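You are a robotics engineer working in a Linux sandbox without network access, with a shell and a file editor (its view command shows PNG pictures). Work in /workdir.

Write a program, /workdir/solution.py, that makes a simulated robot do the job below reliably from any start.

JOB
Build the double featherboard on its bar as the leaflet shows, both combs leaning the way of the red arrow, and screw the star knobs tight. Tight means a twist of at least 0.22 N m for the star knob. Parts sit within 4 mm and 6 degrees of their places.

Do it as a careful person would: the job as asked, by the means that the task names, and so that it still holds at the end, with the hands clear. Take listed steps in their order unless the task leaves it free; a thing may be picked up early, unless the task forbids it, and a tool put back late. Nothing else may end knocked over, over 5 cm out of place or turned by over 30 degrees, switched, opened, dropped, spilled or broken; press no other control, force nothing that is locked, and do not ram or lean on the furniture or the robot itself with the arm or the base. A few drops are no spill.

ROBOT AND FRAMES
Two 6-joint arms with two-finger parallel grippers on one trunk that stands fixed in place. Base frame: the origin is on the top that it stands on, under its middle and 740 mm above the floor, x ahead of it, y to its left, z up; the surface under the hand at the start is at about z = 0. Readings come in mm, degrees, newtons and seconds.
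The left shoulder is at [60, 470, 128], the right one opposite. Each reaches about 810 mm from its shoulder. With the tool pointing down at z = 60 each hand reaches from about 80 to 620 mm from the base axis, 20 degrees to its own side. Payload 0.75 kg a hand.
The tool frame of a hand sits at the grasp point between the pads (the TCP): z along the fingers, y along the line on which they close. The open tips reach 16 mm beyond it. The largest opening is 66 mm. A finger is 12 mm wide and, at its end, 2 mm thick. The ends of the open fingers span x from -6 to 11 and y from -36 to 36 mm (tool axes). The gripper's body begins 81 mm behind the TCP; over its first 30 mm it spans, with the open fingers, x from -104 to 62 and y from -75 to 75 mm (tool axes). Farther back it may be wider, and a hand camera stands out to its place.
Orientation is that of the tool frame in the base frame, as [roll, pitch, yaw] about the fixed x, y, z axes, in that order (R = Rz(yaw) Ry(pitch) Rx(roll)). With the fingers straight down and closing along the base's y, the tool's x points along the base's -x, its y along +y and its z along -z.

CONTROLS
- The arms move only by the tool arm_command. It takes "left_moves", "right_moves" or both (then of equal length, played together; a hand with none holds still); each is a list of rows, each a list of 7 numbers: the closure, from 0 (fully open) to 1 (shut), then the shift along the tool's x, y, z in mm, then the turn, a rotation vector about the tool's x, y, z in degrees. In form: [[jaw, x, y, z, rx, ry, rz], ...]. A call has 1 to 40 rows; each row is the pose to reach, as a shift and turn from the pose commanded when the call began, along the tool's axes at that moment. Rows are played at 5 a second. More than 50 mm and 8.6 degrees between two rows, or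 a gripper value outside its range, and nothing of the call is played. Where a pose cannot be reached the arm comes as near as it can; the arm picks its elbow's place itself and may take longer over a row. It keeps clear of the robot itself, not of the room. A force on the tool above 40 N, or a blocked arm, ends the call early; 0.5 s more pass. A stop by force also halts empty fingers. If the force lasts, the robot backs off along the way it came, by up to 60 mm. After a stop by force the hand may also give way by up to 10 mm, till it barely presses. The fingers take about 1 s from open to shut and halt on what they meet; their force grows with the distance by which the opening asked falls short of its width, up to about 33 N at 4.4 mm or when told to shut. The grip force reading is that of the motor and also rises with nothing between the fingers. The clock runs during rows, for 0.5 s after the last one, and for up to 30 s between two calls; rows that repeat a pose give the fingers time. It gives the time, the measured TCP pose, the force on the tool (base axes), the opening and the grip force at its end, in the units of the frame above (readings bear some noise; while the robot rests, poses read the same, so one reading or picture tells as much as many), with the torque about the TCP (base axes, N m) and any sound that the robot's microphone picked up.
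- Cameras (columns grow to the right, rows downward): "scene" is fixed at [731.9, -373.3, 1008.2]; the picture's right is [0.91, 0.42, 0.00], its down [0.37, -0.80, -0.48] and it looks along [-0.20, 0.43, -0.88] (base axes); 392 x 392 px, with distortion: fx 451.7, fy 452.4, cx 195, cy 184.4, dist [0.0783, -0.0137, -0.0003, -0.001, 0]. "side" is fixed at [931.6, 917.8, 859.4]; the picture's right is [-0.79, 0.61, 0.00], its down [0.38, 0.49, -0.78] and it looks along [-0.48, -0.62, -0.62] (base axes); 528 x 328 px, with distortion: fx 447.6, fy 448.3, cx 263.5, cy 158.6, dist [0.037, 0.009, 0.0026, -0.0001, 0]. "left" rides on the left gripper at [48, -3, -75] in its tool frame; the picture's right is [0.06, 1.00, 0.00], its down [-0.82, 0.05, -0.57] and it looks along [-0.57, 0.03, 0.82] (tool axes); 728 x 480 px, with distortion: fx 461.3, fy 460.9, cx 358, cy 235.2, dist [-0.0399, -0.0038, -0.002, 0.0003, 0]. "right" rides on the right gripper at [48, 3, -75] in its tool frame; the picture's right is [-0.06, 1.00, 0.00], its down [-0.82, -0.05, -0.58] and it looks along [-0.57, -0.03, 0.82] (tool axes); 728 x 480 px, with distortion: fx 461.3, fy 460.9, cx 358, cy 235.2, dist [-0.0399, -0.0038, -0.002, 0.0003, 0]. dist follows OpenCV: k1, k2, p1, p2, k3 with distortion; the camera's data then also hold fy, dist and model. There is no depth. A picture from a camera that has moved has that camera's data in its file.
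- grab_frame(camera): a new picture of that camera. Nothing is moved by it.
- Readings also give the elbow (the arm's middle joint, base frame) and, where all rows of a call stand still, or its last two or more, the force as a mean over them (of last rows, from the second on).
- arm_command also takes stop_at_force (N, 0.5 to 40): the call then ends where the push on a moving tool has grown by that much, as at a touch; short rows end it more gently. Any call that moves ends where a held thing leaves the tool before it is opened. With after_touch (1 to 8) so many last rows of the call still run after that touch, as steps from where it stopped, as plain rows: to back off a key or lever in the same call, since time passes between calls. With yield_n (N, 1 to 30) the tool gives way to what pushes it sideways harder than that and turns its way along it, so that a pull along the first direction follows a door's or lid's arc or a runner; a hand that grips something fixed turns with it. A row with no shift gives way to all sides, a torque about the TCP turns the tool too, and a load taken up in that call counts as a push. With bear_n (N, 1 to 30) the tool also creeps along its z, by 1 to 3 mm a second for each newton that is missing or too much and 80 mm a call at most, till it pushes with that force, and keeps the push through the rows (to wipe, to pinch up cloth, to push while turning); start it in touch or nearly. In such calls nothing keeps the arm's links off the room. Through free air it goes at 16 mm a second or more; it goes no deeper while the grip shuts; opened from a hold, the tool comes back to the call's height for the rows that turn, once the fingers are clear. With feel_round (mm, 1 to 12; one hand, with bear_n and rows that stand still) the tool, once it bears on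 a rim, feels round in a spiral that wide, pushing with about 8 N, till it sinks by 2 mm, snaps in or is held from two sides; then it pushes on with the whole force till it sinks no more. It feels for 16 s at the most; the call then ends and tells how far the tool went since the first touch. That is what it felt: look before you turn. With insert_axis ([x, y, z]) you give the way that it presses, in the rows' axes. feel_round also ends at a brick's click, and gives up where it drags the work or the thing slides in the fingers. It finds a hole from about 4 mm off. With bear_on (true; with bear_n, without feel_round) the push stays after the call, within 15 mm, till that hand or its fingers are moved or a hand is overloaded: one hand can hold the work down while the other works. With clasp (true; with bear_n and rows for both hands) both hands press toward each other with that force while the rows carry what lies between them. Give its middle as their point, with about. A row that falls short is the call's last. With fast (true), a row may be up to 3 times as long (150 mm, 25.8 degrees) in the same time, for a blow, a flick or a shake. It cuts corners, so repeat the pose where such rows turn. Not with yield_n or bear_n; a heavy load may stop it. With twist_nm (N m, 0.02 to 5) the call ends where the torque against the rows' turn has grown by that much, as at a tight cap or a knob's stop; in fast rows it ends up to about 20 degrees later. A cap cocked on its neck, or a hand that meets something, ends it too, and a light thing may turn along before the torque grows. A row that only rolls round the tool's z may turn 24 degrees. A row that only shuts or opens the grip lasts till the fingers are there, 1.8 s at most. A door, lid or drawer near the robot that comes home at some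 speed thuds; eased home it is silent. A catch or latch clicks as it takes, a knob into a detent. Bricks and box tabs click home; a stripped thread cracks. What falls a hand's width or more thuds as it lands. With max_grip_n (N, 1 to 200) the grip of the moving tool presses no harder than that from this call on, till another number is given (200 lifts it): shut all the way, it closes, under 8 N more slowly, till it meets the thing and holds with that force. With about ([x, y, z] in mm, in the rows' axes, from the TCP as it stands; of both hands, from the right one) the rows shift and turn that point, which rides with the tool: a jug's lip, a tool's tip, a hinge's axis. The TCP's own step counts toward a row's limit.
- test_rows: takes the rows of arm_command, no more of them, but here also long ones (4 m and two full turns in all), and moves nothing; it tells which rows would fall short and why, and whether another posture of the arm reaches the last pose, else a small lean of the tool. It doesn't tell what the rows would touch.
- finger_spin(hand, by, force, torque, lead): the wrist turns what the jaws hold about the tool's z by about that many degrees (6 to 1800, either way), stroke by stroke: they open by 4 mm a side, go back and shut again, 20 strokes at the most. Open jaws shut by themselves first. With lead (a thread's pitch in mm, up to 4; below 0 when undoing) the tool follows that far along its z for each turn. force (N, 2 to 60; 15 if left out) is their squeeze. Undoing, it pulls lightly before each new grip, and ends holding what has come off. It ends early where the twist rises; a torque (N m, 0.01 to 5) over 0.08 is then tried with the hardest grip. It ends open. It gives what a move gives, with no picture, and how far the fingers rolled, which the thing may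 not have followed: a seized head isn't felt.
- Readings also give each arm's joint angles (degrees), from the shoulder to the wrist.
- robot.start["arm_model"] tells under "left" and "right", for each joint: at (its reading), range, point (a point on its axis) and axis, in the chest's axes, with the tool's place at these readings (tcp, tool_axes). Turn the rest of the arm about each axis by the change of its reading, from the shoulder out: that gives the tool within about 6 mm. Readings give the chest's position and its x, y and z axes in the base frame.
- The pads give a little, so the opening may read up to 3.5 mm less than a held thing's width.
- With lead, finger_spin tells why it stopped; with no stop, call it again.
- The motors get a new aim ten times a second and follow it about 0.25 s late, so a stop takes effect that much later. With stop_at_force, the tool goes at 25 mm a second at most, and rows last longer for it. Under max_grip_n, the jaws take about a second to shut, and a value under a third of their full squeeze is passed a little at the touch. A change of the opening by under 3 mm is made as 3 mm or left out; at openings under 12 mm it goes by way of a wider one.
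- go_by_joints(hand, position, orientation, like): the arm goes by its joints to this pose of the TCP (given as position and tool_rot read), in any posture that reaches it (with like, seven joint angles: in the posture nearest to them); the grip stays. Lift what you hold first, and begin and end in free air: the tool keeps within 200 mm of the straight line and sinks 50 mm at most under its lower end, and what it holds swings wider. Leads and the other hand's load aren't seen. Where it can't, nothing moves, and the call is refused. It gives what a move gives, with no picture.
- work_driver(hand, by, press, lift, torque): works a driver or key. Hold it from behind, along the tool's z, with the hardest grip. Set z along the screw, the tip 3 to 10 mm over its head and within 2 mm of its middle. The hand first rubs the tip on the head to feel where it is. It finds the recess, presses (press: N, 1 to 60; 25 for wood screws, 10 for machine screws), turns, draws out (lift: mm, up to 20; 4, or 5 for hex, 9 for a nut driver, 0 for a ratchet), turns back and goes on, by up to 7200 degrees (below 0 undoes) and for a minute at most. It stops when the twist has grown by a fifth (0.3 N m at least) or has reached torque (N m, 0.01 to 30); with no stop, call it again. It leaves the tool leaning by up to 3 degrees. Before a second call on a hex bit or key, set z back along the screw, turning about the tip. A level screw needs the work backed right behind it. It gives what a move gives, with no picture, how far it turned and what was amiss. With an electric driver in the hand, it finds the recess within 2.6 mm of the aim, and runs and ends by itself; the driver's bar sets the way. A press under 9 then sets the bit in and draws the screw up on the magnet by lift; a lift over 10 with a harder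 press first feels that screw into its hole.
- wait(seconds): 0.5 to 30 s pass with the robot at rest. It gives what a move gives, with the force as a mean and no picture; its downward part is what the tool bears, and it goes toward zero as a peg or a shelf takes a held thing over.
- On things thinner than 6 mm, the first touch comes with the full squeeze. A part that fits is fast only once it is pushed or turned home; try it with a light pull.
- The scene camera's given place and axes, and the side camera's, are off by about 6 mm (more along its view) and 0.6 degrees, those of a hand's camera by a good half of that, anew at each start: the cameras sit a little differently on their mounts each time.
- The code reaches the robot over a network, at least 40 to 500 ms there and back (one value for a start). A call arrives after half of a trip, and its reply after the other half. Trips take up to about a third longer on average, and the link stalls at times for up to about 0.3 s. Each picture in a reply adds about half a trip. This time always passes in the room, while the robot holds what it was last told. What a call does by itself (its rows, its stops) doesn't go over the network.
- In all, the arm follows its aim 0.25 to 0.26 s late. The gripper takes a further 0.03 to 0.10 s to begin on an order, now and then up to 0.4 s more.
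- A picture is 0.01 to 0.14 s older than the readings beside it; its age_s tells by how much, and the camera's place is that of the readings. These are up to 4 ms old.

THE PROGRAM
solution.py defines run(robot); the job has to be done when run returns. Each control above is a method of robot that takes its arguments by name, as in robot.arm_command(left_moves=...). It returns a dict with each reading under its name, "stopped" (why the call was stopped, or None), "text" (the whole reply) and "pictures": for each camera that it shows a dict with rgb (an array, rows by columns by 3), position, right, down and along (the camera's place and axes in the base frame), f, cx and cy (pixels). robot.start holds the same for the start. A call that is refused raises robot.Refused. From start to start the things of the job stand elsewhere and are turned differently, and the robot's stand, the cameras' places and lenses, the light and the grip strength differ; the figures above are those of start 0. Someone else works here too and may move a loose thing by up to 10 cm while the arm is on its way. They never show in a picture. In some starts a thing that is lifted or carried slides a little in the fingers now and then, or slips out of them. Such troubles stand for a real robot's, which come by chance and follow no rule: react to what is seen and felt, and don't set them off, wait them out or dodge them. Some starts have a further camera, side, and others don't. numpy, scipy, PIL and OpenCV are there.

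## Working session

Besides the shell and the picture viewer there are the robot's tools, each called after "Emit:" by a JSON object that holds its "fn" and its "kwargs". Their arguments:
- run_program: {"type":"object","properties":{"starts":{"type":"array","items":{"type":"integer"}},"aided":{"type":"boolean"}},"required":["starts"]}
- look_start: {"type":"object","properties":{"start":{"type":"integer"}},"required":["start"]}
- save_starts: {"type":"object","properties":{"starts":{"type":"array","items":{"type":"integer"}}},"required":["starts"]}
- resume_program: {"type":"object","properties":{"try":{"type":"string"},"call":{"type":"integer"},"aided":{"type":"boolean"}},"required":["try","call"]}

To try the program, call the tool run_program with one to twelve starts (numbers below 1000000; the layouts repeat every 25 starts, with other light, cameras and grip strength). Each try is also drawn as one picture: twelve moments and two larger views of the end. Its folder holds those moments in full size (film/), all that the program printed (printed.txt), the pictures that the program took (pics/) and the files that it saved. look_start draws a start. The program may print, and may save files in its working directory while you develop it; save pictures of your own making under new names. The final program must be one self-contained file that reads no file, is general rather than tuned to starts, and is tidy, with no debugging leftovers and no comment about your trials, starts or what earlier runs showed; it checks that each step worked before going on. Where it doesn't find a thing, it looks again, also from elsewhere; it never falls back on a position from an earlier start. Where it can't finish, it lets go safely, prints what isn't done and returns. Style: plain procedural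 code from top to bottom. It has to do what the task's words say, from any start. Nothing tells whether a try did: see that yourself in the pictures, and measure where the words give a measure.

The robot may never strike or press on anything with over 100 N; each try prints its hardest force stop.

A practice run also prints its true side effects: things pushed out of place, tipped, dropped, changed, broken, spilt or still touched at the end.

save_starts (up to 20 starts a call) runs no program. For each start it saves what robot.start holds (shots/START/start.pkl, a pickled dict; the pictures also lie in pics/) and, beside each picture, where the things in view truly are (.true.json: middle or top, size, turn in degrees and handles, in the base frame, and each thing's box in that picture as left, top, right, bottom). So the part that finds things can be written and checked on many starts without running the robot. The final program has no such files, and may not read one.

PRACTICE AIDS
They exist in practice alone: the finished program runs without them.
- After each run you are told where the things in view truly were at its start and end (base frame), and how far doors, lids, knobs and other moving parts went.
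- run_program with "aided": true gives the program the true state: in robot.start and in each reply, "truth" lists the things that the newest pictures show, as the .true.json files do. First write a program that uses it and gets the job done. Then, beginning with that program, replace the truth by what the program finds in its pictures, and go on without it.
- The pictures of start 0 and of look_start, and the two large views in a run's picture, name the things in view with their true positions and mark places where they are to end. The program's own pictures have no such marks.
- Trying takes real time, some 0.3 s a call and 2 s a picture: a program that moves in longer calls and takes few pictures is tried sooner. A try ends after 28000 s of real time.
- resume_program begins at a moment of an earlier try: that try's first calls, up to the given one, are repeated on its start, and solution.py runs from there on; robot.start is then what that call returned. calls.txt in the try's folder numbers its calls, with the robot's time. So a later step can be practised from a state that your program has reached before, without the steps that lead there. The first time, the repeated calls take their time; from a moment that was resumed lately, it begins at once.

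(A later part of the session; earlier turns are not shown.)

View /workdir/runs/045_start253/film.png

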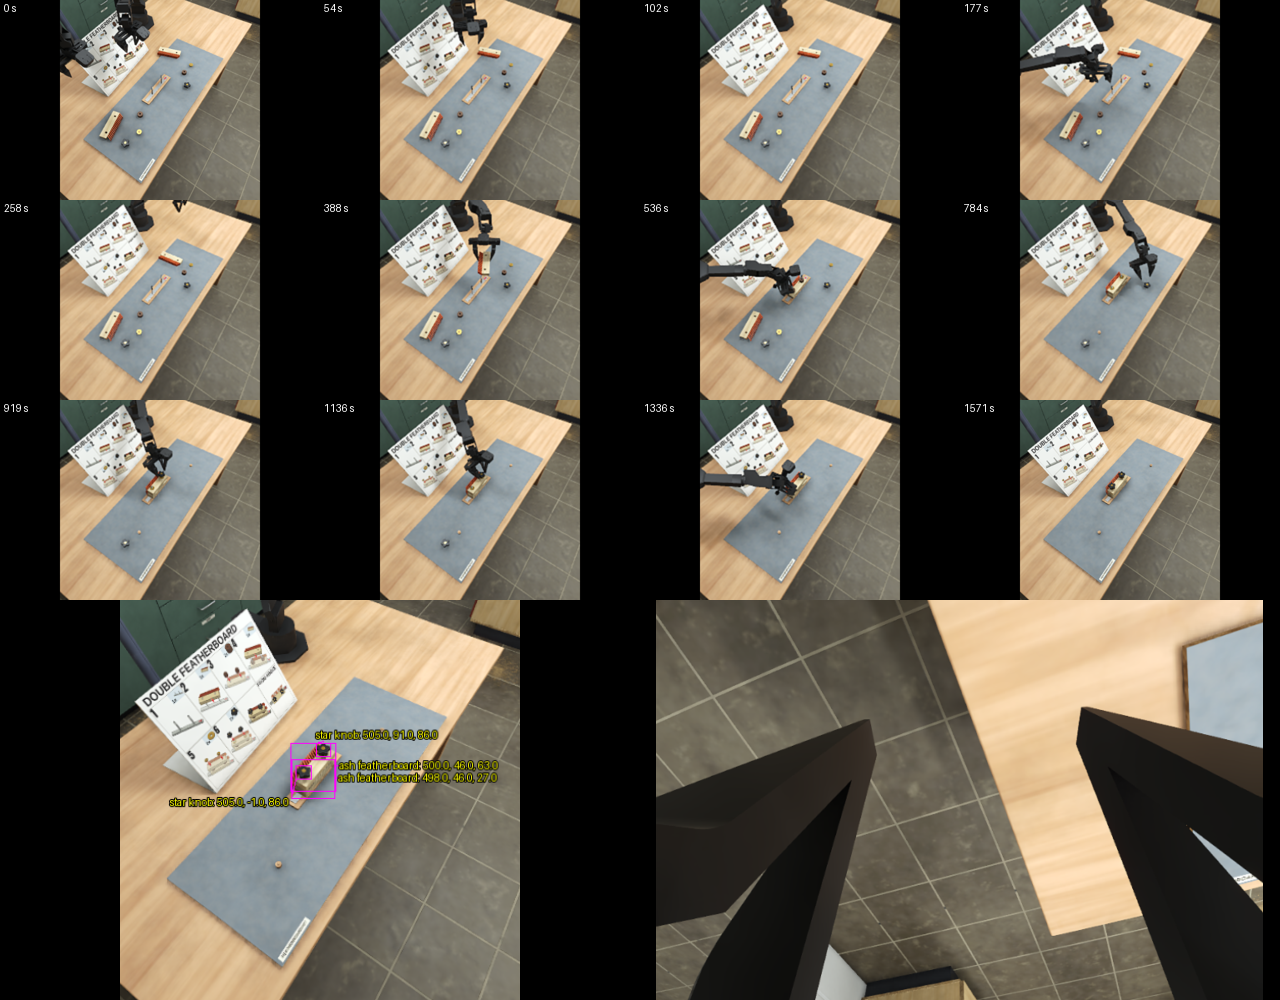

